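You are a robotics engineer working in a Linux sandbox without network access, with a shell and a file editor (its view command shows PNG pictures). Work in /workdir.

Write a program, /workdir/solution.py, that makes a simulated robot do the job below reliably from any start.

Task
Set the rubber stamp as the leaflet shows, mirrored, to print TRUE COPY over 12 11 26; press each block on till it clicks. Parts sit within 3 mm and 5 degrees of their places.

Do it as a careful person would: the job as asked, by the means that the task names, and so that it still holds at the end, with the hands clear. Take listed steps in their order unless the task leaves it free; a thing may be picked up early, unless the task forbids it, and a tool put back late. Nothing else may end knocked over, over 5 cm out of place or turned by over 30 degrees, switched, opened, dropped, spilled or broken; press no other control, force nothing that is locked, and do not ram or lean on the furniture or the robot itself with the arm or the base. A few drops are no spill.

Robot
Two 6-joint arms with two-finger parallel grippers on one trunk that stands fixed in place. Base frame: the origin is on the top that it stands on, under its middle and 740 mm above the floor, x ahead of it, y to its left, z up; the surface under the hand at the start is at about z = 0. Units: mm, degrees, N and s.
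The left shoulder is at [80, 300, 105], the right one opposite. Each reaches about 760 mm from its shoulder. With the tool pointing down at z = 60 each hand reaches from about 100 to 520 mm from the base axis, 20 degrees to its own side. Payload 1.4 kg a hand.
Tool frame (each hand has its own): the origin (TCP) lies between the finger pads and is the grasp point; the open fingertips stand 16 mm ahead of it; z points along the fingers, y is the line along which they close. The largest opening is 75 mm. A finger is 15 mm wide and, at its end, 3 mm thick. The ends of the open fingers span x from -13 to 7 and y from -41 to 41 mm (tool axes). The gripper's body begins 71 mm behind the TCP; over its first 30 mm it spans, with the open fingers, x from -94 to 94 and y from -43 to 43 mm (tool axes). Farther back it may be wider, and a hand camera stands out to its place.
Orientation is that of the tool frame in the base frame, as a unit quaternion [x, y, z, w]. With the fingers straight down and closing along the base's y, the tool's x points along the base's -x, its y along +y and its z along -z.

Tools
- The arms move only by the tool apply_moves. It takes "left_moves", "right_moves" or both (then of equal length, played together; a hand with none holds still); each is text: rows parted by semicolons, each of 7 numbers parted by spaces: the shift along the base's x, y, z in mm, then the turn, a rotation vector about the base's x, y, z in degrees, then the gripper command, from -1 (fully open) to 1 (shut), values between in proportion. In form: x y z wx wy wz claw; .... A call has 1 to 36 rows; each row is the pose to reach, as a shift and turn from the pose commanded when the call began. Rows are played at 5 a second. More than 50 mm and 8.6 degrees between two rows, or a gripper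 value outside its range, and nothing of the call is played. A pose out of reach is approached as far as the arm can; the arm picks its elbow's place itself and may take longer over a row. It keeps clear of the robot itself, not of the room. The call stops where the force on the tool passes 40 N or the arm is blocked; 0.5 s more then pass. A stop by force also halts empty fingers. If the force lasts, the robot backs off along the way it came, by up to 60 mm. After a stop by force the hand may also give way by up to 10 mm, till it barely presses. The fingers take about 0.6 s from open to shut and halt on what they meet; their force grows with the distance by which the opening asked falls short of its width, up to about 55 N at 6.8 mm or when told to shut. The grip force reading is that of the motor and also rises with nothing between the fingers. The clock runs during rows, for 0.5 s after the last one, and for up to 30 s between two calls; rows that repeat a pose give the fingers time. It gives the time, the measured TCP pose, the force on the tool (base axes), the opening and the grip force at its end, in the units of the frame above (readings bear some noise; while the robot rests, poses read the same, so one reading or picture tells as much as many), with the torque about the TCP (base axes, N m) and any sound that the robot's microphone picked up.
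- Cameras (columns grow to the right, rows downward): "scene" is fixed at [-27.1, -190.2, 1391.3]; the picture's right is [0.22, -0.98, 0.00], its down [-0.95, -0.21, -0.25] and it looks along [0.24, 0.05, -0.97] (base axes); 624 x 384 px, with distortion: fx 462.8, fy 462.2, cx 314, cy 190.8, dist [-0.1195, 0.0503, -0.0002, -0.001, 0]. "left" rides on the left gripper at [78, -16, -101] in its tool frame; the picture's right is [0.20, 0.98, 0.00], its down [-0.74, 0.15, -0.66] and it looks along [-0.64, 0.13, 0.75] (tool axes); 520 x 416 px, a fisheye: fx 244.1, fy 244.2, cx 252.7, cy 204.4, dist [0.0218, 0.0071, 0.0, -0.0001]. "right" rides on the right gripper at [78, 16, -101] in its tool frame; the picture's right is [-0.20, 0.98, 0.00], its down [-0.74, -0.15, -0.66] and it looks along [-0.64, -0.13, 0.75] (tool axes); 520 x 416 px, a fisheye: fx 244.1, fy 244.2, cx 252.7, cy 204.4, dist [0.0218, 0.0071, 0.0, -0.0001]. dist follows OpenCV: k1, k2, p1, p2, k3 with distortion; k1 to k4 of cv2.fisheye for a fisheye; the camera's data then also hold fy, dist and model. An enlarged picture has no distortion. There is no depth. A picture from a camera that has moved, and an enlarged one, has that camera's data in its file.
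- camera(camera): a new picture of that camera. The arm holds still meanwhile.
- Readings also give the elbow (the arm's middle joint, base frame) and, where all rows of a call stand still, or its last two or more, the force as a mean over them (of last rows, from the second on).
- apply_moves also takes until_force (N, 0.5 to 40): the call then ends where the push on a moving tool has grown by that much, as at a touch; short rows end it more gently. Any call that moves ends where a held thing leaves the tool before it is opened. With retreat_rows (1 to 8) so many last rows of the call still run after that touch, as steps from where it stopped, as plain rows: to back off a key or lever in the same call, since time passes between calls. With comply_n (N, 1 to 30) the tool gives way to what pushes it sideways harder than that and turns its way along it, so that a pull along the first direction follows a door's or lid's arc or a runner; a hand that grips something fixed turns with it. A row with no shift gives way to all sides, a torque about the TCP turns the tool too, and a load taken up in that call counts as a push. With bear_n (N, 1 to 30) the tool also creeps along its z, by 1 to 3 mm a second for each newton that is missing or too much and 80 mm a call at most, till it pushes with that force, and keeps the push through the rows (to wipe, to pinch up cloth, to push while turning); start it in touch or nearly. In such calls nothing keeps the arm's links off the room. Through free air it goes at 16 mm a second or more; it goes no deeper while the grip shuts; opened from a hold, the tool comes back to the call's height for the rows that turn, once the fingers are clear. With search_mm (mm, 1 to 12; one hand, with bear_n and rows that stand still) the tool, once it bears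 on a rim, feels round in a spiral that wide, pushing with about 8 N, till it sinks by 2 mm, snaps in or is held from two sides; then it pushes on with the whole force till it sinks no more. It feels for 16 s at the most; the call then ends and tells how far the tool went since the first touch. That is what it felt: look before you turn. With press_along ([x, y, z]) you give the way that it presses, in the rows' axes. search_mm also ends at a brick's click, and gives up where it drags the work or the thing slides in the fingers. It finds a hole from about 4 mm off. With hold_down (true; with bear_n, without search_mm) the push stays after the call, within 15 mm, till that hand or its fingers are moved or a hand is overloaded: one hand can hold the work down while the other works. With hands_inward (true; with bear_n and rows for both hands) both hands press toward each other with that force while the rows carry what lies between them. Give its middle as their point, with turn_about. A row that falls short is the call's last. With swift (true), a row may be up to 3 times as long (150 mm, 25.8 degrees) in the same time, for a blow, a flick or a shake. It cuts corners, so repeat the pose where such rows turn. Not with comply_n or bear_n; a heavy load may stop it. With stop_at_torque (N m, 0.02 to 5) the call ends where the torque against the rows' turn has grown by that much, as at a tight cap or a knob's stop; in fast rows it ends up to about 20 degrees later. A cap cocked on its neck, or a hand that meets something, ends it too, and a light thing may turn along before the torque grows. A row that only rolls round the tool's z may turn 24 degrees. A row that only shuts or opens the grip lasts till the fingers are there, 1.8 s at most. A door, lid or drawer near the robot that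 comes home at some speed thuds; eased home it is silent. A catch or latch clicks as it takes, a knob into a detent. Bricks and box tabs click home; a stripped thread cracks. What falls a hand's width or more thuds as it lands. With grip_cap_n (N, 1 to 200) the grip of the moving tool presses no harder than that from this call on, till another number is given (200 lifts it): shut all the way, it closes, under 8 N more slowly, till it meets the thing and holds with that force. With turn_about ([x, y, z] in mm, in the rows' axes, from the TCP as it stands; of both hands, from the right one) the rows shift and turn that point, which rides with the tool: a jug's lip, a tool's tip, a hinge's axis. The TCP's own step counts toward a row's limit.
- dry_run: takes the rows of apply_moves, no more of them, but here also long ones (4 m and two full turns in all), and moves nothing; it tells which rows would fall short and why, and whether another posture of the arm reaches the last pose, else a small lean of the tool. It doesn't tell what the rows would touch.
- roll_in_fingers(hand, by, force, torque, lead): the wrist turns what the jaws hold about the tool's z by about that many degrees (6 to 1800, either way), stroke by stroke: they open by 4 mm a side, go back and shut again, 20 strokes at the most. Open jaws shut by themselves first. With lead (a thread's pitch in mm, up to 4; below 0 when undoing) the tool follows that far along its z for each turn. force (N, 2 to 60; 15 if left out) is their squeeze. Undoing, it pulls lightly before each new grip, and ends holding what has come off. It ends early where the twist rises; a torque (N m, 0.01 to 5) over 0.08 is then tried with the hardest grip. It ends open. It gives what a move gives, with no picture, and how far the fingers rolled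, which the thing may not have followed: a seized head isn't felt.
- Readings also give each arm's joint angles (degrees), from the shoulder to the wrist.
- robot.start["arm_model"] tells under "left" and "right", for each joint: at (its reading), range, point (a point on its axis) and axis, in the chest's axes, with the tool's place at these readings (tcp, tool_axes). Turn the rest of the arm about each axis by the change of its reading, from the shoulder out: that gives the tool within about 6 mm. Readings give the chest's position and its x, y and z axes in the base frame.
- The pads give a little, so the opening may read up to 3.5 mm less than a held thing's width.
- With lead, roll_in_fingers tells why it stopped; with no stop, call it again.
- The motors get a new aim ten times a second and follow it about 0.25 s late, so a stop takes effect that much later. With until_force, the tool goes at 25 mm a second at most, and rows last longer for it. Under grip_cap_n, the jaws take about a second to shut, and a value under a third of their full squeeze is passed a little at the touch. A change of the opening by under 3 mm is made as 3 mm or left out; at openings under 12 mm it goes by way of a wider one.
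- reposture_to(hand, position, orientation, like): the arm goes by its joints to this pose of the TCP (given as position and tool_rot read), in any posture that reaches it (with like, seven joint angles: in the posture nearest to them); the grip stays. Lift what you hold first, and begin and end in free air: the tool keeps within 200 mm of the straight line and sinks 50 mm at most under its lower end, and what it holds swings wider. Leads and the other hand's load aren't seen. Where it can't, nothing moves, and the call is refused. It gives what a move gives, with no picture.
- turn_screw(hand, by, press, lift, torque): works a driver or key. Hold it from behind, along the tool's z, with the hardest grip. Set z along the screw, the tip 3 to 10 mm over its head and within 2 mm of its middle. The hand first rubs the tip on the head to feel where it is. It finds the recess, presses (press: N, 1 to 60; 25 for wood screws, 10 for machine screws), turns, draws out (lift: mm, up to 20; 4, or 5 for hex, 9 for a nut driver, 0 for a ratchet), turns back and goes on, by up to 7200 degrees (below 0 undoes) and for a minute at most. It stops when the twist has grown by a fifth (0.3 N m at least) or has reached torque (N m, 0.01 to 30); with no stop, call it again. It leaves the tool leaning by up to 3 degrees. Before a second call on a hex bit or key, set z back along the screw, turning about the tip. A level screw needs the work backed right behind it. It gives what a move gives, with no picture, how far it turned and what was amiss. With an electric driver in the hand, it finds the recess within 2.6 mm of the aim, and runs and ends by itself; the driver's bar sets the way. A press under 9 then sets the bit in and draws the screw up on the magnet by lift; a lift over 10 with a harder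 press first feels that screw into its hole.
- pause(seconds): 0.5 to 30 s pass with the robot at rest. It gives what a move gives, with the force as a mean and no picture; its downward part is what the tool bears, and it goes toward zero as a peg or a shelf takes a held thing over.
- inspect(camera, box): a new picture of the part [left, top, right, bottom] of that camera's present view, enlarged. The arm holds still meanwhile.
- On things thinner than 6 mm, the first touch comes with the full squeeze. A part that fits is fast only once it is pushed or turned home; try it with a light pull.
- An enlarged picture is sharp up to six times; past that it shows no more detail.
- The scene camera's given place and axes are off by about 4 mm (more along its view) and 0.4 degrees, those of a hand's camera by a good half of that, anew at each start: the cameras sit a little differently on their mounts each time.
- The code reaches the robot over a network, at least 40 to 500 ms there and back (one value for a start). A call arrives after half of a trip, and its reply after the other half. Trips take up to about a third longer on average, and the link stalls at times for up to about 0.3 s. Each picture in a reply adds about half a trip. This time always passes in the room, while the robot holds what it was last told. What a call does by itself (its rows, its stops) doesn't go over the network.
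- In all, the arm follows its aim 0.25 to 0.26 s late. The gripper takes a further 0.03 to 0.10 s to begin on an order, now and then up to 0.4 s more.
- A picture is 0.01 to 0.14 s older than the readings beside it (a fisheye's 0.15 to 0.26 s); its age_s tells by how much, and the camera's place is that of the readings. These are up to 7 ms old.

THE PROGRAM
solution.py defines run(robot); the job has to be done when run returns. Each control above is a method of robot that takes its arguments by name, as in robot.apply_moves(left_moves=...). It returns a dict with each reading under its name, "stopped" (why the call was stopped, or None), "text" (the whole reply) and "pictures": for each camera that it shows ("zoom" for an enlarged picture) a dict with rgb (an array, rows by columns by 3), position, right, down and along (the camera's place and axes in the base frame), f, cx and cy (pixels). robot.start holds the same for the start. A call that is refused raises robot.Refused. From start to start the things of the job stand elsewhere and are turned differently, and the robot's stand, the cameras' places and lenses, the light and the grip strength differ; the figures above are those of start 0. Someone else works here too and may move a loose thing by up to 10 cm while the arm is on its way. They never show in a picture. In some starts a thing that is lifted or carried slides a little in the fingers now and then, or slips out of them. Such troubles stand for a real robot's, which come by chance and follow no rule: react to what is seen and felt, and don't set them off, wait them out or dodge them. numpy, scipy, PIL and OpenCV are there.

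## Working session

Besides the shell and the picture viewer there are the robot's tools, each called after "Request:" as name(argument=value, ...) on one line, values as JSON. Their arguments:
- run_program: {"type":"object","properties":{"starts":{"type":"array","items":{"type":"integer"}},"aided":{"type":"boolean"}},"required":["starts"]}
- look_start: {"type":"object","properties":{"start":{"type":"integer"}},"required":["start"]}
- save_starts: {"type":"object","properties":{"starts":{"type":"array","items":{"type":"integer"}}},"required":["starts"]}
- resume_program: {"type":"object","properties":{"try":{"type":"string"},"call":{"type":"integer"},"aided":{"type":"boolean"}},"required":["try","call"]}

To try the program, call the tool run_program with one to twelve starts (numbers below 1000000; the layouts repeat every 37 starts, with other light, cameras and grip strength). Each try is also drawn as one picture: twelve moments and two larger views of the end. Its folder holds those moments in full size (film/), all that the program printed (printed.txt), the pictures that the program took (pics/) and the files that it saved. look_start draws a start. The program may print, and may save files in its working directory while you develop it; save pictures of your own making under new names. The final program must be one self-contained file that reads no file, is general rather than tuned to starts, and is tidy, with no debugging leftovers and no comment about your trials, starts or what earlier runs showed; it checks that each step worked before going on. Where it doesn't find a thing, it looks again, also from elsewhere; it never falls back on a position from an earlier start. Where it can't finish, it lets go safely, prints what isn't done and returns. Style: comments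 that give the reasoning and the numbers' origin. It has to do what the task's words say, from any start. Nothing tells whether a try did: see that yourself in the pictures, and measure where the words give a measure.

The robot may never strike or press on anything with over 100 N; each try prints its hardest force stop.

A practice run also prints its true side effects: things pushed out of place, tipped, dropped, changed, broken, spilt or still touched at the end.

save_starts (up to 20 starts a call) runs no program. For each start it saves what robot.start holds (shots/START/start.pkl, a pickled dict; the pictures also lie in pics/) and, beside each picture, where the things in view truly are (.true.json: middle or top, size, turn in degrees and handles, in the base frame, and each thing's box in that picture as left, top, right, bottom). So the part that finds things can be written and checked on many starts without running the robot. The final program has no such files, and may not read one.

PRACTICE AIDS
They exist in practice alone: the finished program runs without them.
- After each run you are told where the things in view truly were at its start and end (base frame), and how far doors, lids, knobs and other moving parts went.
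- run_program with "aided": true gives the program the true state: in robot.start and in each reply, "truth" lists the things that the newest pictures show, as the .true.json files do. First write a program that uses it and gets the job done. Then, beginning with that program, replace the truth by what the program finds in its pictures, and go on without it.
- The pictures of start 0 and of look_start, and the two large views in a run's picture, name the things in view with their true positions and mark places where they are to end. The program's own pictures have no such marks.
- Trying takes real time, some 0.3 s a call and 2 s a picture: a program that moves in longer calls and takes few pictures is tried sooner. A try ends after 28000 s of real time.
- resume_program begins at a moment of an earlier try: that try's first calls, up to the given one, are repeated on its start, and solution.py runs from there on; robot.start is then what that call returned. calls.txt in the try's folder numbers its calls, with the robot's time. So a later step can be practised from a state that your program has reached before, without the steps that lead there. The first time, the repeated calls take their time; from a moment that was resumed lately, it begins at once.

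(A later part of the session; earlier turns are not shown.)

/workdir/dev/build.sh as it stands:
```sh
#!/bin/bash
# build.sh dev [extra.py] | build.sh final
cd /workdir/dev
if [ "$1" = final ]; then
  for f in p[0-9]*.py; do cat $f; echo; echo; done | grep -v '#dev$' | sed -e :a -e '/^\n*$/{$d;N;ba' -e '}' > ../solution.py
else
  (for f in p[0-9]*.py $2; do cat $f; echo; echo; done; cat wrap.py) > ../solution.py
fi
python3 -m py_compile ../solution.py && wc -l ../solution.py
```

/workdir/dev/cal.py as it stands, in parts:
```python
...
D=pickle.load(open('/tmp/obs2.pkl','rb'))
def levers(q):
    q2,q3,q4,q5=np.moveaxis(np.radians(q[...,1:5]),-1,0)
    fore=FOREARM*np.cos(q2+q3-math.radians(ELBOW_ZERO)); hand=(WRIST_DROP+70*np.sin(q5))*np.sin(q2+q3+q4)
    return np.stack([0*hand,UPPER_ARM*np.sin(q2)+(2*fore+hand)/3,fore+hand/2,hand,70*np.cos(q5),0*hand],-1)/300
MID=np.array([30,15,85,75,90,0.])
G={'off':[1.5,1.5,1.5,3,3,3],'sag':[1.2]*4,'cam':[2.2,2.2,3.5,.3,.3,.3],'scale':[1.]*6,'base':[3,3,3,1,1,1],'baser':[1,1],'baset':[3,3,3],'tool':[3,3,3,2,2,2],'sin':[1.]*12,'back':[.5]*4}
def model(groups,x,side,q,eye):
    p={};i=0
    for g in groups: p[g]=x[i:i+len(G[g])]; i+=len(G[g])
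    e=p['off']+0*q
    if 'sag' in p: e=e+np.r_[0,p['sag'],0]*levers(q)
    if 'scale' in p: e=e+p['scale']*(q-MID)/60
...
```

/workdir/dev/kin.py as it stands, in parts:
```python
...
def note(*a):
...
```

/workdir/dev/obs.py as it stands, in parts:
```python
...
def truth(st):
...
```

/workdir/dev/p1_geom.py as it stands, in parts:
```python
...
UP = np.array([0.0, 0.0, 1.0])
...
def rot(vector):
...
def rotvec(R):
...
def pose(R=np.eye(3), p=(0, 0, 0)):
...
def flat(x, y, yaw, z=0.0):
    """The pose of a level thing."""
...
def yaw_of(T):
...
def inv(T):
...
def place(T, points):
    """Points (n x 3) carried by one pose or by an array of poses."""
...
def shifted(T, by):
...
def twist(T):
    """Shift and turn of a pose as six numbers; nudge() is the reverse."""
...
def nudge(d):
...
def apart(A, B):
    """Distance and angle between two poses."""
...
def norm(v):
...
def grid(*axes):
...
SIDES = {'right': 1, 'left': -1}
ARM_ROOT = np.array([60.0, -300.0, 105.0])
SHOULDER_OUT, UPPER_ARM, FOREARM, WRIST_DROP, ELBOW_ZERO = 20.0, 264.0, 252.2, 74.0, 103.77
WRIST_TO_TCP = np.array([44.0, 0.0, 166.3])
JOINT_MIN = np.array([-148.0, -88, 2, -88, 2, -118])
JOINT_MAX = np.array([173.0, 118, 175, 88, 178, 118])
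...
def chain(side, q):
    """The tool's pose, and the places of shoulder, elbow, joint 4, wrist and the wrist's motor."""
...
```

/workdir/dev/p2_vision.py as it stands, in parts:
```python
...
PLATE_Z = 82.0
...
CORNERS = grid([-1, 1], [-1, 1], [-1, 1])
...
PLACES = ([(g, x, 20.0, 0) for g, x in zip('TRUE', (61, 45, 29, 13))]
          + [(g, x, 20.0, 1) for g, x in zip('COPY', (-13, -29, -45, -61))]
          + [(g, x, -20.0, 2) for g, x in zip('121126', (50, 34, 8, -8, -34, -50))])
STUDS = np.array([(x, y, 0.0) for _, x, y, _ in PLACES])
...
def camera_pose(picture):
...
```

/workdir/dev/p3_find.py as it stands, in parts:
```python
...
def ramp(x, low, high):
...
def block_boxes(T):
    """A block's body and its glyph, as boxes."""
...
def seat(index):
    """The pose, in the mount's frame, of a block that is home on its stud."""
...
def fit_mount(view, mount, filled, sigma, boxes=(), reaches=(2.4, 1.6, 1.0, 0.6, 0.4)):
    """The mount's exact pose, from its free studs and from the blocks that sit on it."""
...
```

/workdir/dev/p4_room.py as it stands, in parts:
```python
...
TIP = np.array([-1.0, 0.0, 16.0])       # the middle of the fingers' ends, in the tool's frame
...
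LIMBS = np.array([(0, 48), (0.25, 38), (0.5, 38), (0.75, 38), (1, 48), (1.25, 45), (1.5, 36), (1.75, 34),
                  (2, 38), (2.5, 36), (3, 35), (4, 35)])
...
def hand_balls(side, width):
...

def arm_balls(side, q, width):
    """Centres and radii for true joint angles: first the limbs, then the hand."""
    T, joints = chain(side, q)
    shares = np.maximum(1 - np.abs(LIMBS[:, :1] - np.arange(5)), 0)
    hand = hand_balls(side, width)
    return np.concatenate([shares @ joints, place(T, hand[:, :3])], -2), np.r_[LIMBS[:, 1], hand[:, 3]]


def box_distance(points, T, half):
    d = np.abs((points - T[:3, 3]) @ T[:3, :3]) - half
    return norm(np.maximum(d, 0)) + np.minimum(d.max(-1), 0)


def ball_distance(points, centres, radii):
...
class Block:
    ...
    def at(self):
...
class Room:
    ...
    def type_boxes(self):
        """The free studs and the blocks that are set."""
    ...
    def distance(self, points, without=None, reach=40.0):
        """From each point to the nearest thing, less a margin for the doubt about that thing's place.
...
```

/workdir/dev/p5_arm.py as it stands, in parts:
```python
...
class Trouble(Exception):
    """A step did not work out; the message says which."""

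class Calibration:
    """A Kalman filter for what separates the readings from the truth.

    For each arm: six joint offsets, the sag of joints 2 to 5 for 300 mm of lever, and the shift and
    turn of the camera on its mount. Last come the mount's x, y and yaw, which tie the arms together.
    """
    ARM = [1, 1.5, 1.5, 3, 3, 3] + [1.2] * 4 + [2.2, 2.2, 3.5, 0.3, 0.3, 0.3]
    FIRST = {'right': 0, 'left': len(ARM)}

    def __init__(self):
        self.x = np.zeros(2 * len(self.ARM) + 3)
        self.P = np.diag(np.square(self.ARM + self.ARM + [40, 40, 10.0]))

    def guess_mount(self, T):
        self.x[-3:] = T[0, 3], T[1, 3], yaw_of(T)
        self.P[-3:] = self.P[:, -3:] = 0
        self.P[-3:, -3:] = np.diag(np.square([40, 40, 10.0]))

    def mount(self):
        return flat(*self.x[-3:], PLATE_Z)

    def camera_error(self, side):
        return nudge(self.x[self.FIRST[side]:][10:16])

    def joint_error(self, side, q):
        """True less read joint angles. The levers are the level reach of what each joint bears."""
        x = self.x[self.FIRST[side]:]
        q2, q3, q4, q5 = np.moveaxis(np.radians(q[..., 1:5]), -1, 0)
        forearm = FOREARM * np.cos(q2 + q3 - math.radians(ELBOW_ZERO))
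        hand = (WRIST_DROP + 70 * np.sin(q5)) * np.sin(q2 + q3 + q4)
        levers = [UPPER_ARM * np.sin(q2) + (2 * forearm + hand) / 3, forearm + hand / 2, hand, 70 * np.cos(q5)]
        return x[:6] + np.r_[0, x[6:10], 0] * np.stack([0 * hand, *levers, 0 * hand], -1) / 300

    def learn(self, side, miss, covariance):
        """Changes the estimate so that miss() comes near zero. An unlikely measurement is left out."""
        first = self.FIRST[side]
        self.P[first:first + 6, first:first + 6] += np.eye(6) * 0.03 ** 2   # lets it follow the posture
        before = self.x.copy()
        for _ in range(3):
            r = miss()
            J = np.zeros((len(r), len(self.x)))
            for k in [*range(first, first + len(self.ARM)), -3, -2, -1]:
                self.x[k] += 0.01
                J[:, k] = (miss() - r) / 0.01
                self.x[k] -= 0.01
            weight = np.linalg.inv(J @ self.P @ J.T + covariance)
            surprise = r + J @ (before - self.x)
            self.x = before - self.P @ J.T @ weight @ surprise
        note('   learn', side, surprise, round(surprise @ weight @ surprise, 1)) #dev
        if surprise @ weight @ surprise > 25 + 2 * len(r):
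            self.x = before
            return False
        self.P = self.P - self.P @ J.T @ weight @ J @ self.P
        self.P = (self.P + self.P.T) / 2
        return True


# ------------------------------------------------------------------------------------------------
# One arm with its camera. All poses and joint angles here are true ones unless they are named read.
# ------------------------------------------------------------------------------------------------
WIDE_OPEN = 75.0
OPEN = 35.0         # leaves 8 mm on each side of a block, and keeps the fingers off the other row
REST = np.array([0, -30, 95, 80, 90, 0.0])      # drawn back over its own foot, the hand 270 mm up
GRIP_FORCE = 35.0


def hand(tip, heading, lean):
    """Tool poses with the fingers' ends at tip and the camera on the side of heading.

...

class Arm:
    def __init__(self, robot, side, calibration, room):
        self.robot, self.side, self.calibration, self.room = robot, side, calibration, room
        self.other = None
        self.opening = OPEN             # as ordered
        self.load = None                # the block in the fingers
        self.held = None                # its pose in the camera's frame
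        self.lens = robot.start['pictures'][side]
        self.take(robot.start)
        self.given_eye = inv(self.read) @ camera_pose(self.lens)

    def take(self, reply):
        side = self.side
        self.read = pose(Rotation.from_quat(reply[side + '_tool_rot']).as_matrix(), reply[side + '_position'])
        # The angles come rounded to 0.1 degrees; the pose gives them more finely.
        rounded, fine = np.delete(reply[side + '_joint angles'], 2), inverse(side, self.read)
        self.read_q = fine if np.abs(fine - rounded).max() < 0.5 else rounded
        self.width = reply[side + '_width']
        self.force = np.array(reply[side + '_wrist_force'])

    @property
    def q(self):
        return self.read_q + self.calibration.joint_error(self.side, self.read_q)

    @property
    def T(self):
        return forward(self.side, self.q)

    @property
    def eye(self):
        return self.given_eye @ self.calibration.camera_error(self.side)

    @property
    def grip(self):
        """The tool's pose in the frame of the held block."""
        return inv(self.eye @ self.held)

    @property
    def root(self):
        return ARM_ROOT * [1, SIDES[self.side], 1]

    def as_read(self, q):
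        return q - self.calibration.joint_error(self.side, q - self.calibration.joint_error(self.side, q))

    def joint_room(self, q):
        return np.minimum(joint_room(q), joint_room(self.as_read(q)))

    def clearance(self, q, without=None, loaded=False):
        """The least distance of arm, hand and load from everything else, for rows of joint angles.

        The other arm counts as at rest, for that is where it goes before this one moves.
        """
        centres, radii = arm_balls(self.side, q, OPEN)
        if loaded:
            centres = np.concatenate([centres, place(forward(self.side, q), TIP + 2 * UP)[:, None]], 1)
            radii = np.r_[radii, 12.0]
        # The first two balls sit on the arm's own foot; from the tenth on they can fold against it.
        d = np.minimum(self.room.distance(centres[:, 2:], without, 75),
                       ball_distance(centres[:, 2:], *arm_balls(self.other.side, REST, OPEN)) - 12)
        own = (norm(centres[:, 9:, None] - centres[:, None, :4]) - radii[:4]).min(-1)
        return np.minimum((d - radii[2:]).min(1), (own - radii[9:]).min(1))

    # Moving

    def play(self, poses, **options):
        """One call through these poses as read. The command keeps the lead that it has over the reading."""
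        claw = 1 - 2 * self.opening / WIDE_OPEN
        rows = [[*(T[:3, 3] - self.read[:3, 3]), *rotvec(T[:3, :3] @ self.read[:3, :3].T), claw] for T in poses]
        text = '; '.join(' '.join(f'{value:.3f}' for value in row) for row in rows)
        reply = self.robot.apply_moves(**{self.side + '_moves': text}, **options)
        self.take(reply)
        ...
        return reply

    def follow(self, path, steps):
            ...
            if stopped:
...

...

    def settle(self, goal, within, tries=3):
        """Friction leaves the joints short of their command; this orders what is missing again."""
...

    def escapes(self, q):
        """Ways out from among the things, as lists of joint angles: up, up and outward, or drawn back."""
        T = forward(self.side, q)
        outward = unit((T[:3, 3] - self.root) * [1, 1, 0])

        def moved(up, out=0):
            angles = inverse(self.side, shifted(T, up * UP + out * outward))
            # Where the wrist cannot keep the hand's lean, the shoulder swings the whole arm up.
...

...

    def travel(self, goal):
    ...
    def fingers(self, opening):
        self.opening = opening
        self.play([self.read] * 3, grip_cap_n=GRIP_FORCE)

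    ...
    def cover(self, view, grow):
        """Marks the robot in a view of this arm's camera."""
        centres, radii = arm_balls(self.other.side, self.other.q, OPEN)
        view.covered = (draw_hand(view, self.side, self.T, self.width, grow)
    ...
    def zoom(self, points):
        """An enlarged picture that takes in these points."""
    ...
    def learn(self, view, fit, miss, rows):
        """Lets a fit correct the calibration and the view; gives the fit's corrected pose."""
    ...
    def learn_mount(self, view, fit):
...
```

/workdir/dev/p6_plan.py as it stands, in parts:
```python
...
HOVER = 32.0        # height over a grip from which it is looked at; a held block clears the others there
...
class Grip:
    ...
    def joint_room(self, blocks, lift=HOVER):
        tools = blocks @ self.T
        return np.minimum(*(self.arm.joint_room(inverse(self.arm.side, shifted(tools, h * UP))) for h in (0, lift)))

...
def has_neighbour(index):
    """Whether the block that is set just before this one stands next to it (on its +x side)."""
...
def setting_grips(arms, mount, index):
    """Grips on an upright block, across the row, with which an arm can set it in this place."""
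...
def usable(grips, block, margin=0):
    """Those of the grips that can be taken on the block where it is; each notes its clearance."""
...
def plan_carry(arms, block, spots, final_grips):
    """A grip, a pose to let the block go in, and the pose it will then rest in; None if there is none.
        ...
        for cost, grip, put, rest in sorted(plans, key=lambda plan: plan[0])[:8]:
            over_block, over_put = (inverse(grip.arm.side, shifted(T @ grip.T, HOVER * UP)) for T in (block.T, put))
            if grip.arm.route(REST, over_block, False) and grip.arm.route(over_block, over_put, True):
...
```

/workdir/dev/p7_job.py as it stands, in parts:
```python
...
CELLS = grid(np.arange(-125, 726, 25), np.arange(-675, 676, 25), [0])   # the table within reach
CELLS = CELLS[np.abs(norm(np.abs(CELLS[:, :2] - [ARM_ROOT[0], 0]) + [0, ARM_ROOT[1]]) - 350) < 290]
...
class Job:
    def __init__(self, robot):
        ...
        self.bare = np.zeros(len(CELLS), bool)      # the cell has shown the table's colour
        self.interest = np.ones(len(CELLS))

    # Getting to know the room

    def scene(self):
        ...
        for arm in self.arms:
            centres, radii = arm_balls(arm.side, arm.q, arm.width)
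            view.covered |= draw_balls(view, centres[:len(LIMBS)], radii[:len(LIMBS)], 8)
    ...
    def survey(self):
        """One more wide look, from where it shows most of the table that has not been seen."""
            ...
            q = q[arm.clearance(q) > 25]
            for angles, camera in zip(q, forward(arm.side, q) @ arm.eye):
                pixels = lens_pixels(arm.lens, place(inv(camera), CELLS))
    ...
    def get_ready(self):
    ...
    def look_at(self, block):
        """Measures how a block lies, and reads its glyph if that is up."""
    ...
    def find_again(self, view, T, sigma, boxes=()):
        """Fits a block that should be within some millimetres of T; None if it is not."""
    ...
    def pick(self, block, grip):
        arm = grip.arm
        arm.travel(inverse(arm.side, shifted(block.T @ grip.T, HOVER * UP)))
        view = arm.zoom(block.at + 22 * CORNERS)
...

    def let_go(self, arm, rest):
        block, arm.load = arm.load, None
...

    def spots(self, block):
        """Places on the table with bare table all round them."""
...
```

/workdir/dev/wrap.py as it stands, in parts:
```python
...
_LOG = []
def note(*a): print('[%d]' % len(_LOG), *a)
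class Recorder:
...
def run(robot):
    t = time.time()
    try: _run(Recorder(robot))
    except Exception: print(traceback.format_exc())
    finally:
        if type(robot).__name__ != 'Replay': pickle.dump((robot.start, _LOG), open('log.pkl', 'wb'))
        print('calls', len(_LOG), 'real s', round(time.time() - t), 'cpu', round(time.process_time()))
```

```bash
cd /workdir/dev; cp -r /workdir/dev /workdir/dev_bak1; python3 - <<'E'
import re
s=open('p1_geom.py').read()
s=s.replace('JOINT_MIN = np.array([-148.0, -88, 2, -88, 2, -118])','JOINT_MIN = np.array([-148.0, -88, 16, -88, 2, -118])      # the elbow is straight at 14')
s=s.rstrip()+'''


def levers(q):
    """For each joint, the level reach of the weight that it bears, in units of 300 mm."""
    q2, q3, q4, q5 = np.moveaxis(np.radians(q[..., 1:5]), -1, 0)
    forearm = FOREARM * np.cos(q2 + q3 - math.radians(ELBOW_ZERO))
    wrist = (WRIST_DROP + 70 * np.sin(q5)) * np.sin(q2 + q3 + q4)
    return np.stack([0 * q2, UPPER_ARM * np.sin(q2) + (2 * forearm + wrist) / 3, forearm + wrist / 2, wrist,
                     70 * np.cos(q5), 0 * q2], -1) / 300
'''
open('p1_geom.py','w').write(s)

s=open('p4_room.py').read()
a=s.index('def arm_balls'); b=s.index('def box_distance')
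s=s[:a]+s[b:]
open('p4_room.py','w').write(s)

s=open('p5_arm.py').read()
a=s.index('class Calibration'); b=s.index('    def learn(self, side, miss')
s=s[:a]+'''class Calibration:
    """A Kalman filter for what separates the readings from the truth.

    For each arm: six joint offsets, the sag of joints 2 to 5 for 300 mm of lever, the shift and turn
    of the camera on its mount, and the shift and tilt of the arm's foot. Last come the mount's x, y
    and yaw, which tie the arms together.
    """
    # Usual values and spreads, from fitting this model to pictures of things in known places.
    USUAL = [0] * 6 + [0.4, 0.3, 0.9, 0.3] + [0] * 9 + [0, -0.85]
    SPREAD = [0.6, 0.7, 0.7, 2.5, 2.5, 2.5] + [0.5] * 4 + [2.2, 2.2, 3.5, 0.3, 0.3, 0.3] + [1, 1, 1.5, 0.4, 0.4]
    FIRST = {'right': 0, 'left': len(USUAL)}

    def __init__(self):
        self.x = np.array(2 * self.USUAL + [0, 0, 0.0])
        self.P = np.diag(np.square(2 * self.SPREAD + [40, 40, 10.0]))

    def guess_mount(self, T):
        self.x[-3:] = T[0, 3], T[1, 3], yaw_of(T)
        self.P[-3:] = self.P[:, -3:] = 0
        self.P[-3:, -3:] = np.diag(np.square([40, 40, 10.0]))

    def mount(self):
        return flat(*self.x[-3:], PLATE_Z)

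    def camera_error(self, side):
        return nudge(self.x[self.FIRST[side]:][10:16])

    def joint_error(self, side, q):
        """True less read joint angles."""
        x = self.x[self.FIRST[side]:]
        return x[:6] + np.r_[0, x[6:10], 0] * levers(q)

    def foot(self, side, home):
        """The error of the arm's foot. The readings are zeroed so that the hand's place is true at home."""
        x = self.x[self.FIRST[side]:]
        tilt = rot([x[19], x[20], 0])
        read, true = forward(side, [home, home + self.joint_error(side, home)])[:, :3, 3]
        return pose(tilt, read - tilt @ true + x[16:19])

'''+s[b:]
s=s.replace("for k in [*range(first, first + len(self.ARM)), -3, -2, -1]:","for k in [*range(first, first + len(self.USUAL)), -3, -2, -1]:")
s=s.replace("# One arm with its camera. All poses and joint angles here are true ones unless they are named read.","# One arm with its camera. Joint angles are as the robot reads them; poses are true ones unless named read.")
a=s.index('class Arm:'); b=s.index('    def settle(self')
s=s[:a]+'''class Arm:
    def __init__(self, robot, side, calibration, room):
        self.robot, self.side, self.calibration, self.room = robot, side, calibration, room
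        self.other = None
        self.opening = OPEN             # as ordered
        self.load = None                # the block in the fingers
        self.held = None                # its pose in the camera's frame
        self.lens = robot.start['pictures'][side]
        self.take(robot.start)
        self.home = self.q
        self.command = self.read
        self.drag = DRAG.copy()
        self.given_eye = inv(self.read) @ camera_pose(self.lens)

    def take(self, reply):
        side = self.side
        self.read = pose(Rotation.from_quat(reply[side + '_tool_rot']).as_matrix(), reply[side + '_position'])
        # The angles come rounded to 0.1 degrees; the pose gives them more finely.
        rounded, fine = np.delete(reply[side + '_joint angles'], 2), inverse(side, self.read)
        self.q = fine if np.abs(fine - rounded).max() < 0.5 else rounded
        self.width = reply[side + '_width']
        self.force = np.array(reply[side + '_wrist_force'])

    @property
    def T(self):
        return self.forward(self.q)

    @property
    def eye(self):
        return self.given_eye @ self.calibration.camera_error(self.side)

    @property
    def grip(self):
        """The tool's pose in the frame of the held block."""
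        return inv(self.eye @ self.held)

    @property
    def root(self):
        return ARM_ROOT * [1, SIDES[self.side], 1]

    def error(self, q):
        return self.calibration.joint_error(self.side, q)

    def forward(self, q):
        return self.calibration.foot(self.side, self.home) @ forward(self.side, q + self.error(q))

    def inverse(self, T):
        true = inverse(self.side, inv(self.calibration.foot(self.side, self.home)) @ T)
        return true - self.error(true - self.error(true))

    def joint_room(self, q):
        return np.minimum(joint_room(q), joint_room(q + self.error(q)))

    def balls(self, q, width=OPEN):
        """Centres and radii: first the limbs, then the hand."""
        T, joints = chain(self.side, q + self.error(q))
        shares = np.maximum(1 - np.abs(LIMBS[:, :1] - np.arange(5)), 0)
        own = hand_balls(self.side, width)
        centres = np.concatenate([shares @ joints, place(T, own[:, :3])], -2)
        return place(self.calibration.foot(self.side, self.home), centres), np.r_[LIMBS[:, 1], own[:, 3]]

    def clearance(self, q, without=None, loaded=False):
        """The least distance of arm, hand and load from everything else, for rows of joint angles.

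        The other arm counts as at rest, for that is where it goes before this one moves.
        """
        centres, radii = self.balls(q)
        if loaded:
            centres = np.concatenate([centres, place(self.forward(q), TIP + 2 * UP)[:, None]], 1)
            radii = np.r_[radii, 12.0]
        # The first two balls sit on the arm's own foot; from the tenth on they can fold against it.
        d = np.minimum(self.room.distance(centres[:, 2:], without, 75),
                       ball_distance(centres[:, 2:], *self.other.balls(REST)) - 12)
        own = (norm(centres[:, 9:, None] - centres[:, None, :4]) - radii[:4]).min(-1)
        return np.minimum((d - radii[2:]).min(1), (own - radii[9:]).min(1))

    # Moving

    @property
    def lead(self):
        """By how much each joint's command is ahead of its reading."""
        return np.nan_to_num(inverse(self.side, self.command) - self.q, nan=9.0)

    def play(self, commands, **options):
        """One call through these commands, which are poses as the robot reads them."""
        claw = 1 - 2 * self.opening / WIDE_OPEN
        rows = [[*(T - self.command)[:3, 3], *rotvec(T[:3, :3] @ self.command[:3, :3].T), claw] for T in commands]
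        text = '; '.join(' '.join(f'{value:.3f}' for value in row) for row in rows)
        reply = self.robot.apply_moves(**{self.side + '_moves': text}, **options)
        self.take(reply)
        self.command = commands[-1]
        note('   play', self.side, len(rows), options, 'lead', self.lead, 'F', self.force, 'w', self.width, reply['stopped'] or '') #dev
        # After a stop, or where it cannot follow, the robot goes on from where the hand is.
        if reply['stopped'] or np.abs(self.lead).max() > 4:
            self.command = self.read
        return reply

    def friction(self, q):
        return self.drag + DRAG_BY_LOAD * np.abs(levers(q))

    def go_through(self, rows, **options):
        """Plays rows of joint angles. Each joint's command runs ahead by what its friction will keep back."""
        lead, before, run, commands = self.lead, self.q, np.zeros(6), []
        for q in rows:
            move = q - before
            needed = np.sign(move) * self.friction(q)
            # Too small a lead is made up at once. A larger one has shown itself needed, and only fades.
            short = (needed - lead) * move > 0
            lead = lead + (needed - lead) * np.where(short, ramp(np.abs(move), 0.02, 0.12), ramp(np.abs(move), 0, 5))
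            run = np.where(run * move > 0, run, 0) + move
            commands.append(np.clip(q + lead, JOINT_MIN, JOINT_MAX))
            before = q
        # The last row is given twice, so that the arm is at rest before any picture is exposed.
        reply = self.play(forward(self.side, commands + commands[-1:]), **options)
        note('     miss', self.q - rows[-1], (self.T - self.forward(rows[-1]))[:3, 3]) #dev
        if not reply['stopped'] and np.abs(self.q - rows[-1]).max() < 1.5:
            self.drag += 0.15 * np.where(np.abs(run) > 4, self.lead * np.sign(run) - self.friction(self.q), 0)
        return reply

    def follow(self, path, steps):
        """Plays a finely spaced path of joint angles, with rows so many mm apart at each of its points."""
        poses = forward(self.side, path)
        shifts = norm(np.diff(poses[:, :3, 3], axis=0))
        turns = norm(rotvec(poses[1:, :3, :3] @ np.swapaxes(poses[:-1, :3, :3], 1, 2)))
        # A row may have 50 mm and 8.6 degrees; what is left over here is room for the leads.
        effort = np.maximum.reduce([shifts / steps[1:], turns / 5.5, np.abs(np.diff(path, axis=0)).max(1) / 7])
        done = np.r_[0, np.cumsum(effort + 1e-9)]
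        marks = np.linspace(0, done[-1], int(done[-1]) + 2)[1:]
        rows = np.stack([np.interp(marks, done, joint) for joint in path.T], 1)
        for part in np.array_split(rows, len(rows) // 30 + 1):
            stopped = self.go_through(part)['stopped']
            if stopped:
                raise Trouble(f'the {self.side} arm stopped: {stopped}')
            if apart(self.T, self.forward(part[-1]))[0] > 25:
                raise Trouble(f'the {self.side} arm fell short of its aim')

    def slide(self, *goals, step=12.0):
        """Straight lines through the given poses."""
        poses, start = [self.T], self.T
        for goal in goals:
            turn = rotvec(goal[:3, :3] @ start[:3, :3].T)
            shares = np.linspace(0, 1, int(norm(goal[:3, 3] - start[:3, 3]) / 4 + norm(turn)) + 2)[1:, None]
            poses += list(pose(rot(shares * turn) @ start[:3, :3], start[:3, 3] + shares * (goal - start)[:3, 3]))
            start = goal
        path = self.inverse(np.array(poses))
        if self.joint_room(path[-1]) < -1 or np.isnan(path).any():
            raise Trouble(f'a pose is out of the {self.side} arm\\'s reach')
        self.follow(path, np.full(len(path), step))

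'''+s[b:]
s=s.replace('''GRIP_FORCE = 35.0
''','''GRIP_FORCE = 35.0
# Degrees by which friction holds a joint behind its command, and how that grows with 300 mm of lever.
DRAG = np.array([0.28, 0.33, 0.5, 0.42, 0.45, 0.42])
DRAG_BY_LOAD = np.array([0, 0.45, 0, 0, 0, 0])
''')
s=s.replace("        T = forward(self.side, q)\n        outward","        T = self.forward(q)\n        outward")
s=s.replace("angles = inverse(self.side, shifted(T, up * UP + out * outward))","angles = self.inverse(shifted(T, up * UP + out * outward))")
s=s.replace("self.play([self.read] * 3, grip_cap_n=GRIP_FORCE)","self.play([self.command] * 3, grip_cap_n=GRIP_FORCE)")
s=s.replace("arm_balls(self.other.side, self.other.q, OPEN)","self.other.balls(self.other.q)")
s=s.replace("12, 38)","12, 34)")
open('p5_arm.py','w').write(s)

s=open('p6_plan.py').read()
s=s.replace("inverse(self.arm.side, ","self.arm.inverse(").replace("inverse(grip.arm.side, ","grip.arm.inverse(").replace("inverse(arm.side, ","arm.inverse(")
open('p6_plan.py','w').write(s)
for f in ('p7_job.py','kin.py'):
    s=open(f).read()
    s=s.replace("inverse(arm.side, ","arm.inverse(").replace("inverse(arm.side,","arm.inverse(").replace("forward(arm.side, ","arm.forward(").replace("arm_balls(arm.side, ","arm.balls(").replace('read_q','q')
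    open(f,'w').write(s)
E
grep -n "inverse(\|forward(\|arm_balls\|read_q\|as_read" p[4-7]*.py kin.py | cut -c1-170; cat kall.sh; sed -n 40,70p kin.py
```

```text
p5_arm.py:45:        read, true = forward(side, [home, home + self.joint_error(side, home)])[:, :3, 3]
p5_arm.py:112:        rounded, fine = np.delete(reply[side + '_joint angles'], 2), inverse(side, self.read)
p5_arm.py:119:        return self.forward(self.q)
p5_arm.py:137:    def forward(self, q):
p5_arm.py:138:        return self.calibration.foot(self.side, self.home) @ forward(self.side, q + self.error(q))
p5_arm.py:140:    def inverse(self, T):
p5_arm.py:141:        true = inverse(self.side, inv(self.calibration.foot(self.side, self.home)) @ T)
p5_arm.py:162:            centres = np.concatenate([centres, place(self.forward(q), TIP + 2 * UP)[:, None]], 1)
p5_arm.py:175:        return np.nan_to_num(inverse(self.side, self.command) - self.q, nan=9.0)
p5_arm.py:207:        reply = self.play(forward(self.side, commands + commands[-1:]), **options)
p5_arm.py:208:        note('     miss', self.q - rows[-1], (self.T - self.forward(rows[-1]))[:3, 3]) #dev
p5_arm.py:215:        poses = forward(self.side, path)
p5_arm.py:227:            if apart(self.T, self.forward(part[-1]))[0] > 25:
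p5_arm.py:238:        path = self.inverse(np.array(poses))
p5_arm.py:253:        T = self.forward(q)
p5_arm.py:257:            angles = self.inverse(shifted(T, up * UP + out * outward))
p5_arm.py:274:            gone = np.r_[0, np.cumsum(norm(np.diff(forward(self.side, path)[:, :3, 3], axis=0)))]
p6_plan.py:23:        return np.minimum(*(self.arm.joint_room(self.arm.inverse(shifted(tools, h * UP))) for h in (0, lift)))
p6_plan.py:27:        q = np.concatenate([self.arm.inverse(shifted(tools, h * UP)) for h in heights])
p6_plan.py:131:            over_block, over_put = (grip.arm.inverse(shifted(T @ grip.T, HOVER * UP)) for T in (block.T, put))
p6_plan.py:178:    q = arm.inverse(tools)
p7_job.py:136:            for angles, camera in zip(q, arm.forward(q) @ arm.eye):
p7_job.py:168:                    for camera in arm.forward(q) @ arm.eye]
p7_job.py:227:        arm.travel(arm.inverse(shifted(block.T @ grip.T, HOVER * UP)))
p7_job.py:258:        arm.travel(arm.inverse(shifted(goal, HOVER * UP)))
kin.py:23:    q=arm.inverse(T); arm.other.q=REST.copy(); arm.load=loaded or None
export OMP_NUM_THREADS=1 OPENBLAS_NUM_THREADS=1; (python3 kin.py 0 2 4 6 8 10 12 14 16 18 20 22 > /tmp/k1.txt 2>&1 &  python3 kin.py 1 3 5 7 9 11 13 15 17 19 21 23 > /tmp/k2.txt 2>&1; wait); cat /tmp/k1.txt /tmp/k2.txt | sort -n | sed "s/, ('none', '.')//g; s/np.False_/lying/g; s/np.True_/upright/g; s/\.0//g"
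                        go(u[0].arm,shifted(b.T@u[0].T,HOVER*UP)); room.blocks.remove(b)
                        go(u[0].arm,shifted(room.mount@seat(index)@u[0].T,40*UP),True); room.filled.add(index); break
                p=plan_carry(job.arms,b,job.spots(b),final)
                if p is None:
                    fails.append(('noplan',b.true,b.at.round().tolist(),round(yaw_of(b.T@pose(spin(1,90)))+180)%360,b.upright)); b.failures+=1
                    if b.glyph: break
                    continue
                go(p[0].arm,shifted(b.T@p[0].T,HOVER*UP)); room.blocks.remove(b)
                go(p[0].arm,shifted(p[1]@p[0].T,HOVER*UP),True)
                b.T=p[2]; room.blocks.append(b); n+=1
                if b.upright: b.glyph=b.true
            except Trouble as e:
                fails.append((str(e),b.at.round().tolist())); b.failures+=1
                for a in job.arms: a.q=REST.copy()
                if b.glyph: break
        else: fails.append(('loop',g))
    print(st,'set',len(room.filled),'carries',n,'t',round(time.time()-t),fails,flush=True)
if __name__=='__main__':
    for st in sys.argv[1:]: sim(int(st))
```

```bash
cd /workdir/dev; python3 - <<'E'
s=open('p7_job.py').read()
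a=s.index('    def let_go(self')
b=s.index('    def spots(self')
s=s[:a]+'''    def measure_load(self, arm, view):
        """The block may have settled or slid in the fingers, so it is measured where it is held."""
        expected = arm.T @ arm.eye @ arm.held
        fit = self.find_again(view, expected, (2, 2, 2, 4, 4, 4), self.room.type_boxes())
        if fit is None:
            raise Trouble('the block is not seen in the fingers')
        arm.held = inv(arm.T @ arm.eye) @ fit.T
        return fit.T

    def let_go(self, arm, rest):
        block, arm.load = arm.load, None
        block.T, block.known = rest, False
        self.room.blocks.append(block)
        arm.fingers(OPEN)
        arm.slide(shifted(arm.T, HOVER * UP))

    def carry(self, block, grip, put, rest):
        """Takes a block and lets it go in the pose put, with an edge or a face on the table."""
        arm = grip.arm
        self.pick(block, grip)
        arm.travel(arm.inverse(shifted(put @ arm.grip, HOVER * UP)))
        self.measure_load(arm, arm.zoom(place(arm.T, TIP + 22 * CORNERS)))
        goal = put @ arm.grip
        arm.slide(shifted(goal, 4 * UP))
        arm.slide(shifted(goal, -1.0 * UP), step=4)
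        self.let_go(arm, rest)

    def see_mount(self, arm, index, extra=()):
        """A picture of the mount round one place, and the mount's pose as this picture has it."""
        room = self.room
        around = place(room.mount, np.clip(STUDS[index] * [1, 0, 0] + CORNERS * [45, 30, 0], -70, 70) + 8 * UP)
        view = arm.zoom(np.concatenate([around, place(arm.T, TIP + 13 * CORNERS)]))
        fits = []
        for shift in sorted(grid([0, -3, 3], [0, -3, 3], [0]), key=norm):
            fit = fit_mount(view, shifted(room.mount, view.camera[:3, :3] @ shift), room.filled, (3, 3, 3, 1, 1, 1), extra)
            fits.append(fit_mount(view, fit.T, room.filled, (3, 3, 3, 1, 1, 1), extra, (0.8, 0.5, 0.4)))
            if fits[-1].support > 0.8:
                break
        fit = max(fits, key=lambda fit: fit.support)
        note('   mount', len(fits), round(fit.support, 2), round(fit.error, 2), twist(inv(room.mount) @ fit.T), np.sqrt(np.diag(fit.covariance))) #dev
        if fit.support < 0.55:
            raise Trouble('the mount is not plain to see')
        return view, arm.learn_mount(view, fit)[0]

    def set_block(self, block, grip, index):
        arm, room = grip.arm, self.room
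        self.pick(block, grip)
        aside = -1.0 * has_neighbour(index)
        arm.travel(arm.inverse(room.mount @ shifted(seat(index), [3 * aside, 0, 36]) @ arm.grip))
        for step in range(7):
            view, mount = self.see_mount(arm, index, block_boxes(arm.T @ arm.eye @ arm.held))
            held = self.measure_load(arm, view)
            off = twist(inv(mount @ seat(index)) @ held)
            note('   off', step, off) #dev
            if step and np.abs(off[:2]).max() < 0.6 and np.abs(off[3:]).max() < 1.5:
                break
            goal = mount @ shifted(seat(index), [0, 0, 9]) @ arm.grip
            if step == 0:
                arm.slide(shifted(goal, mount[:3, :3] @ [3 * aside, 0, 16]), shifted(goal, mount[:3, :3] @ [2.5 * aside, 0, 0]), step=6)
            else:
                arm.slide(goal)
        before = arm.T
        reply = arm.play([arm.command] * 3, bear_n=30, search_mm=3, press_along=[0, 0, -1])
        note('   pressed', (inv(mount) @ arm.T)[:3, 3] - (inv(mount) @ before)[:3, 3], reply['text'].split('elbow')[-1].split('chest position')[0]) #dev
        view, mount = self.see_mount(arm, index, block_boxes(arm.T @ arm.eye @ arm.held)) #dev
        note('   off end', twist(inv(mount @ seat(index)) @ self.measure_load(arm, view))) #dev
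        arm.load = None
        arm.fingers(OPEN)
        arm.slide(shifted(arm.T, HOVER * UP))
        view, mount = self.see_mount(arm, index, block_boxes(room.mount @ seat(index)))
        fit = self.find_again(view, mount @ seat(index), (0.3, 0.3, 3, 1, 1, 1), [room.type_boxes()[k] for k in room.filled])
        note('SET', index, fit and twist(inv(mount @ seat(index)) @ fit.T)) #dev
        room.filled.add(index)

    def advance(self):
        """One step toward filling the next place."""
        room = self.room
        index = min(set(range(len(PLACES))) - room.filled)
        blocks = [b for b in room.blocks if b.glyph == PLACES[index][0]] or [b for b in room.blocks if b.glyph is None]
        if not blocks:
            self.survey()
            return
        self.current = block = min(blocks, key=lambda b: (b.failures, b is not self.current, b.at[1]))
        if not block.known:
            self.look_at(block)
            return
        final = setting_grips(self.arms, room.mount, index)
        grips = usable(final, block) if block.glyph else []
        if grips:
            self.set_block(block, grips[0], index)
            return
        plan = plan_carry(self.arms, block, self.spots(block), final)
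        if plan is None:
            raise Trouble('there is no way to take a block')
        self.carry(block, *plan)

'''+s[b:]
s=s.replace("        self.interest = np.ones(len(CELLS))\n","        self.interest = np.ones(len(CELLS))\n        self.current = None                         # the block that is being worked on\n")
open('p7_job.py','w').write(s)
s=open('wrap.py').read()
s=s.replace("def note(*a): print('[%d]' % len(_LOG), *a)","_NOTES = []\ndef note(*a):\n    _NOTES.append(' '.join(str(x) for x in ('[%d]' % len(_LOG), *a)))\n    if _ECHO: print(_NOTES[-1])\n_ECHO = False")
s=s.replace("    t = time.time()\n","    global _ECHO\n    _ECHO = type(robot).__name__ == 'Replay'\n    t = time.time()\n")
s=s.replace("except Exception: print(traceback.format_exc())","except Exception: note(traceback.format_exc()); print(traceback.format_exc()[-600:])")
s=s.replace("pickle.dump((robot.start, _LOG), open('log.pkl', 'wb'))","pickle.dump((robot.start, _LOG), open('log.pkl', 'wb')); open('notes.txt', 'w').write('\\n'.join(_NOTES) + '\\n')")
open('wrap.py','w').write(s)
E
cat > exp.py <<'E'
def run(robot):
    job=Job(robot); job.get_ready(); bad=0
    while len(job.room.filled)<4 and bad<3 and len(_LOG)<450:
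        try: job.advance()
        except Trouble as t:
            note('TROUBLE',t); bad+=1; job.current.failures+=1
            if any(a.load for a in job.arms): break
E
./build.sh dev exp.py; time python3 kin.py 0 9
```

```text
1740 ../solution.py
0 set 14 carries 19 t 27 []
9 set 14 carries 21 t 34 []
real	1m1.549s
user	0m59.684s
sys	0m2.184s
```

Request:
run_program(starts=[0,3,9,22])

```text
start 0: the program ran to its end; ended at 287 s after 145 calls; force stops 0; side effects: none; picture: runs/012_start0/film.png
truly, at the start (base frame, mm): letter t block middle [208.0, -40.0, 7.0], turned 112.0 degrees; letter r block middle [172.0, -115.0, 7.0], turned 178.0 degrees; letter u block middle [95.0, 25.0, 7.0], turned -85.0 degrees; letter e block middle [322.0, -429.0, 7.0], turned -53.0 degrees; letter c block middle [452.0, 74.0, 7.0], turned 176.0 degrees; letter o block middle [400.0, 30.0, 7.0], turned -119.0 degrees; letter p block middle [420.0, -42.0, 7.0], turned -179.0 degrees; letter y block middle [351.0, -199.0, 7.0], turned -111.0 degrees; figure one block middle [215.0, -364.0, 7.0], turned 7.0 degrees; figure two block middle [278.0, 139.0, 7.0], turned -166.0 degrees; figure one block middle [154.0, -238.0, 7.0], turned 32.0 degrees; figure one block middle [496.0, -113.0, 7.0], turned 75.0 degrees; figure two block middle [325.0, 125.0, 7.0], turned -55.0 degrees; figure six block middle [297.0, 207.0, 7.0], turned -173.0 degrees; stamp mount middle [314.0, -49.0, 51.0], turned -81.0 degrees; leaflet middle [640.0, -40.0, 133.0], turned -87.0 degrees
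truly, at the end (base frame, mm): letter t block middle [208.0, -40.0, 7.0], turned 112.0 degrees; letter r block middle [168.0, -112.0, 9.0], turned 132.0 degrees; letter u block middle [95.0, 25.0, 7.0], turned -85.0 degrees; letter e block middle [311.0, -431.0, 9.0], turned -129.0 degrees; letter c block middle [452.0, 74.0, 7.0], turned 176.0 degrees; letter o block middle [400.0, 30.0, 7.0], turned -119.0 degrees; letter p block middle [423.0, -50.0, 7.0], turned 106.0 degrees; figure one block middle [263.0, -433.0, 7.0], turned 14.0 degrees; figure two block middle [278.0, 139.0, 7.0], turned -166.0 degrees; figure one block middle [218.0, -175.0, 9.0], turned 164.0 degrees; figure one block middle [496.0, -113.0, 7.0], turned 75.0 degrees; figure two block middle [325.0, 125.0, 7.0], turned -55.0 degrees; figure six block middle [297.0, 207.0, 7.0], turned -173.0 degrees; stamp mount middle [314.0, -49.0, 51.0], turned -81.0 degrees; leaflet middle [640.0, -40.0, 133.0], turned -87.0 degrees
calls 145 real s 379 cpu 26

start 3: the program ran to its end; ended at 156 s after 78 calls; force stops 0; side effects: vr stamp type0 is still touched; picture: runs/012_start3/film.png
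truly, at the start (base frame, mm): letter t block middle [197.0, -175.0, 7.0], turned -149.0 degrees; letter r block middle [433.0, 195.0, 7.0], turned -36.0 degrees; letter u block middle [386.0, 416.0, 7.0], turned -30.0 degrees; letter e block middle [442.0, -168.0, 7.0], turned -163.0 degrees; letter c block middle [413.0, 115.0, 7.0], turned -41.0 degrees; letter o block middle [177.0, 377.0, 7.0], turned 127.0 degrees; letter p block middle [437.0, 64.0, 7.0], turned -154.0 degrees; letter y block middle [480.0, 480.0, 7.0], turned 150.0 degrees; figure one block middle [240.0, 281.0, 7.0], turned 135.0 degrees; figure two block middle [175.0, 151.0, 7.0], turned -22.0 degrees; figure one block middle [348.0, 328.0, 7.0], turned 49.0 degrees; figure one block middle [342.0, -228.0, 7.0], turned 131.0 degrees; figure two block middle [219.0, 110.0, 7.0], turned 83.0 degrees; figure six block middle [326.0, 481.0, 7.0], turned -128.0 degrees; stamp mount middle [326.0, 134.0, 51.0], turned -97.0 degrees; leaflet middle [619.0, 104.0, 133.0], turned -104.0 degrees
truly, at the end (base frame, mm): letter t block middle [199.0, -149.0, 43.0], turned -175.0 degrees; letter r block middle [433.0, 195.0, 7.0], turned -36.0 degrees; letter u block middle [386.0, 416.0, 7.0], turned -30.0 degrees; letter e block middle [442.0, -168.0, 7.0], turned -163.0 degrees; letter c block middle [413.0, 115.0, 7.0], turned -41.0 degrees; letter p block middle [437.0, 64.0, 7.0], turned -154.0 degrees; letter y block middle [480.0, 480.0, 7.0], turned 150.0 degrees; figure one block middle [240.0, 281.0, 7.0], turned 135.0 degrees; figure one block middle [348.0, 328.0, 7.0], turned 49.0 degrees; figure one block middle [349.0, -233.0, 9.0], turned -112.0 degrees; figure two block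 middle [219.0, 110.0, 7.0], turned 83.0 degrees; figure six block middle [326.0, 481.0, 7.0], turned -128.0 degrees; stamp mount middle [326.0, 134.0, 51.0], turned -97.0 degrees
calls 78 real s 210 cpu 14

start 9: the program ran to its end; ended at 296 s after 143 calls; force stops 0; side effects: none; picture: runs/012_start9/film.png
truly, at the start (base frame, mm): letter t block middle [370.0, -247.0, 7.0], turned 48.0 degrees; letter r block middle [414.0, 81.0, 7.0], turned 88.0 degrees; letter u block middle [325.0, 55.0, 7.0], turned -102.0 degrees; letter e block middle [257.0, 31.0, 7.0], turned 146.0 degrees; letter c block middle [499.0, -200.0, 7.0], turned -119.0 degrees; letter o block middle [149.0, 14.0, 7.0], turned 138.0 degrees; letter p block middle [313.0, -280.0, 7.0], turned 128.0 degrees; letter y block middle [168.0, -224.0, 7.0], turned -12.0 degrees; figure one block middle [489.0, -89.0, 7.0], turned -152.0 degrees; figure two block middle [272.0, 199.0, 7.0], turned 11.0 degrees; figure one block middle [399.0, -292.0, 7.0], turned 73.0 degrees; figure one block middle [335.0, -327.0, 7.0], turned 153.0 degrees; figure two block middle [392.0, -84.0, 7.0], turned 16.0 degrees; figure six block middle [223.0, -245.0, 7.0], turned 52.0 degrees; stamp mount middle [296.0, -143.0, 51.0], turned -77.0 degrees; leaflet middle [613.0, -18.0, 133.0], turned -78.0 degrees
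truly, at the end (base frame, mm): letter t block middle [370.0, -247.0, 7.0], turned 48.0 degrees; letter r block middle [414.0, 81.0, 7.0], turned 88.0 degrees; letter u block middle [325.0, 55.0, 7.0], turned -102.0 degrees; letter e block middle [257.0, 31.0, 7.0], turned 146.0 degrees; letter c block middle [428.0, -202.0, 9.0], turned -87.0 degrees; letter o block middle [149.0, 14.0, 7.0], turned 138.0 degrees; letter p block middle [313.0, -280.0, 7.0], turned 128.0 degrees; letter y block middle [174.0, -134.0, 9.0], turned -84.0 degrees; figure one block middle [489.0, -89.0, 7.0], turned -152.0 degrees; figure two block middle [272.0, 199.0, 7.0], turned 11.0 degrees; figure one block middle [454.0, -248.0, 7.0], turned 61.0 degrees; figure one block middle [321.0, -351.0, 9.0], turned -133.0 degrees; figure two block middle [392.0, -84.0, 7.0], turned 16.0 degrees; figure six block middle [191.0, 78.0, 9.0], turned 172.0 degrees; stamp mount middle [296.0, -143.0, 51.0], turned -77.0 degrees; leaflet middle [613.0, -18.0, 133.0], turned -78.0 degrees
calls 143 real s 398 cpu 27

start 22: the program ran to its end; ended at 620 s after 295 calls; force stops 0; side effects: vr stamp type1 is still touched; picture: runs/012_start22/film.png
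truly, at the start (base frame, mm): letter t block middle [380.0, 53.0, 7.0], turned -166.0 degrees; letter r block middle [279.0, 120.0, 7.0], turned -167.0 degrees; letter u block middle [158.0, -50.0, 7.0], turned 105.0 degrees; letter e block middle [114.0, 18.0, 7.0], turned 1.0 degrees; letter c block middle [343.0, -376.0, 7.0], turned -70.0 degrees; letter o block middle [331.0, 197.0, 7.0], turned -128.0 degrees; letter p block middle [167.0, -399.0, 7.0], turned 23.0 degrees; letter y block middle [276.0, 197.0, 7.0], turned 17.0 degrees; figure one block middle [143.0, -243.0, 7.0], turned -33.0 degrees; figure two block middle [452.0, -113.0, 7.0], turned -100.0 degrees; figure one block middle [411.0, -31.0, 7.0], turned -23.0 degrees; figure one block middle [284.0, -330.0, 7.0], turned 73.0 degrees; figure two block middle [338.0, 260.0, 7.0], turned -88.0 degrees; figure six block middle [164.0, 73.0, 7.0], turned 44.0 degrees; leaflet middle [620.0, -180.0, 133.0], turned -87.0 degrees; stamp mount middle [297.0, -63.0, 51.0], turned -92.0 degrees
truly, at the end (base frame, mm): letter t block middle [315.0, -125.0, 91.0], turned -93.0 degrees; letter r block middle [318.0, -104.0, 111.0], turned -91.0 degrees; letter u block middle [172.0, -97.0, 9.0], turned -174.0 degrees; letter e block middle [197.0, 18.0, 9.0], turned -119.0 degrees; letter c block middle [375.0, -348.0, 9.0], turned 169.0 degrees; letter o block middle [331.0, 197.0, 7.0], turned -128.0 degrees; letter p block middle [167.0, -399.0, 7.0], turned 23.0 degrees; letter y block middle [276.0, 197.0, 7.0], turned 17.0 degrees; figure one block middle [244.0, -231.0, 9.0], turned -124.0 degrees; figure two block middle [425.0, -128.0, 9.0], turned -92.0 degrees; figure one block middle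 [410.0, -34.0, 7.0], turned -68.0 degrees; figure one block middle [281.0, -326.0, 9.0], turned 135.0 degrees; figure two block middle [338.0, 260.0, 7.0], turned -88.0 degrees; figure six block middle [172.0, 98.0, 9.0], turned -136.0 degrees; stamp mount middle [296.0, -64.0, 51.0], turned -92.0 degrees; leaflet middle [620.0, -180.0, 133.0], turned -87.0 degrees
calls 295 real s 802 cpu 45
```

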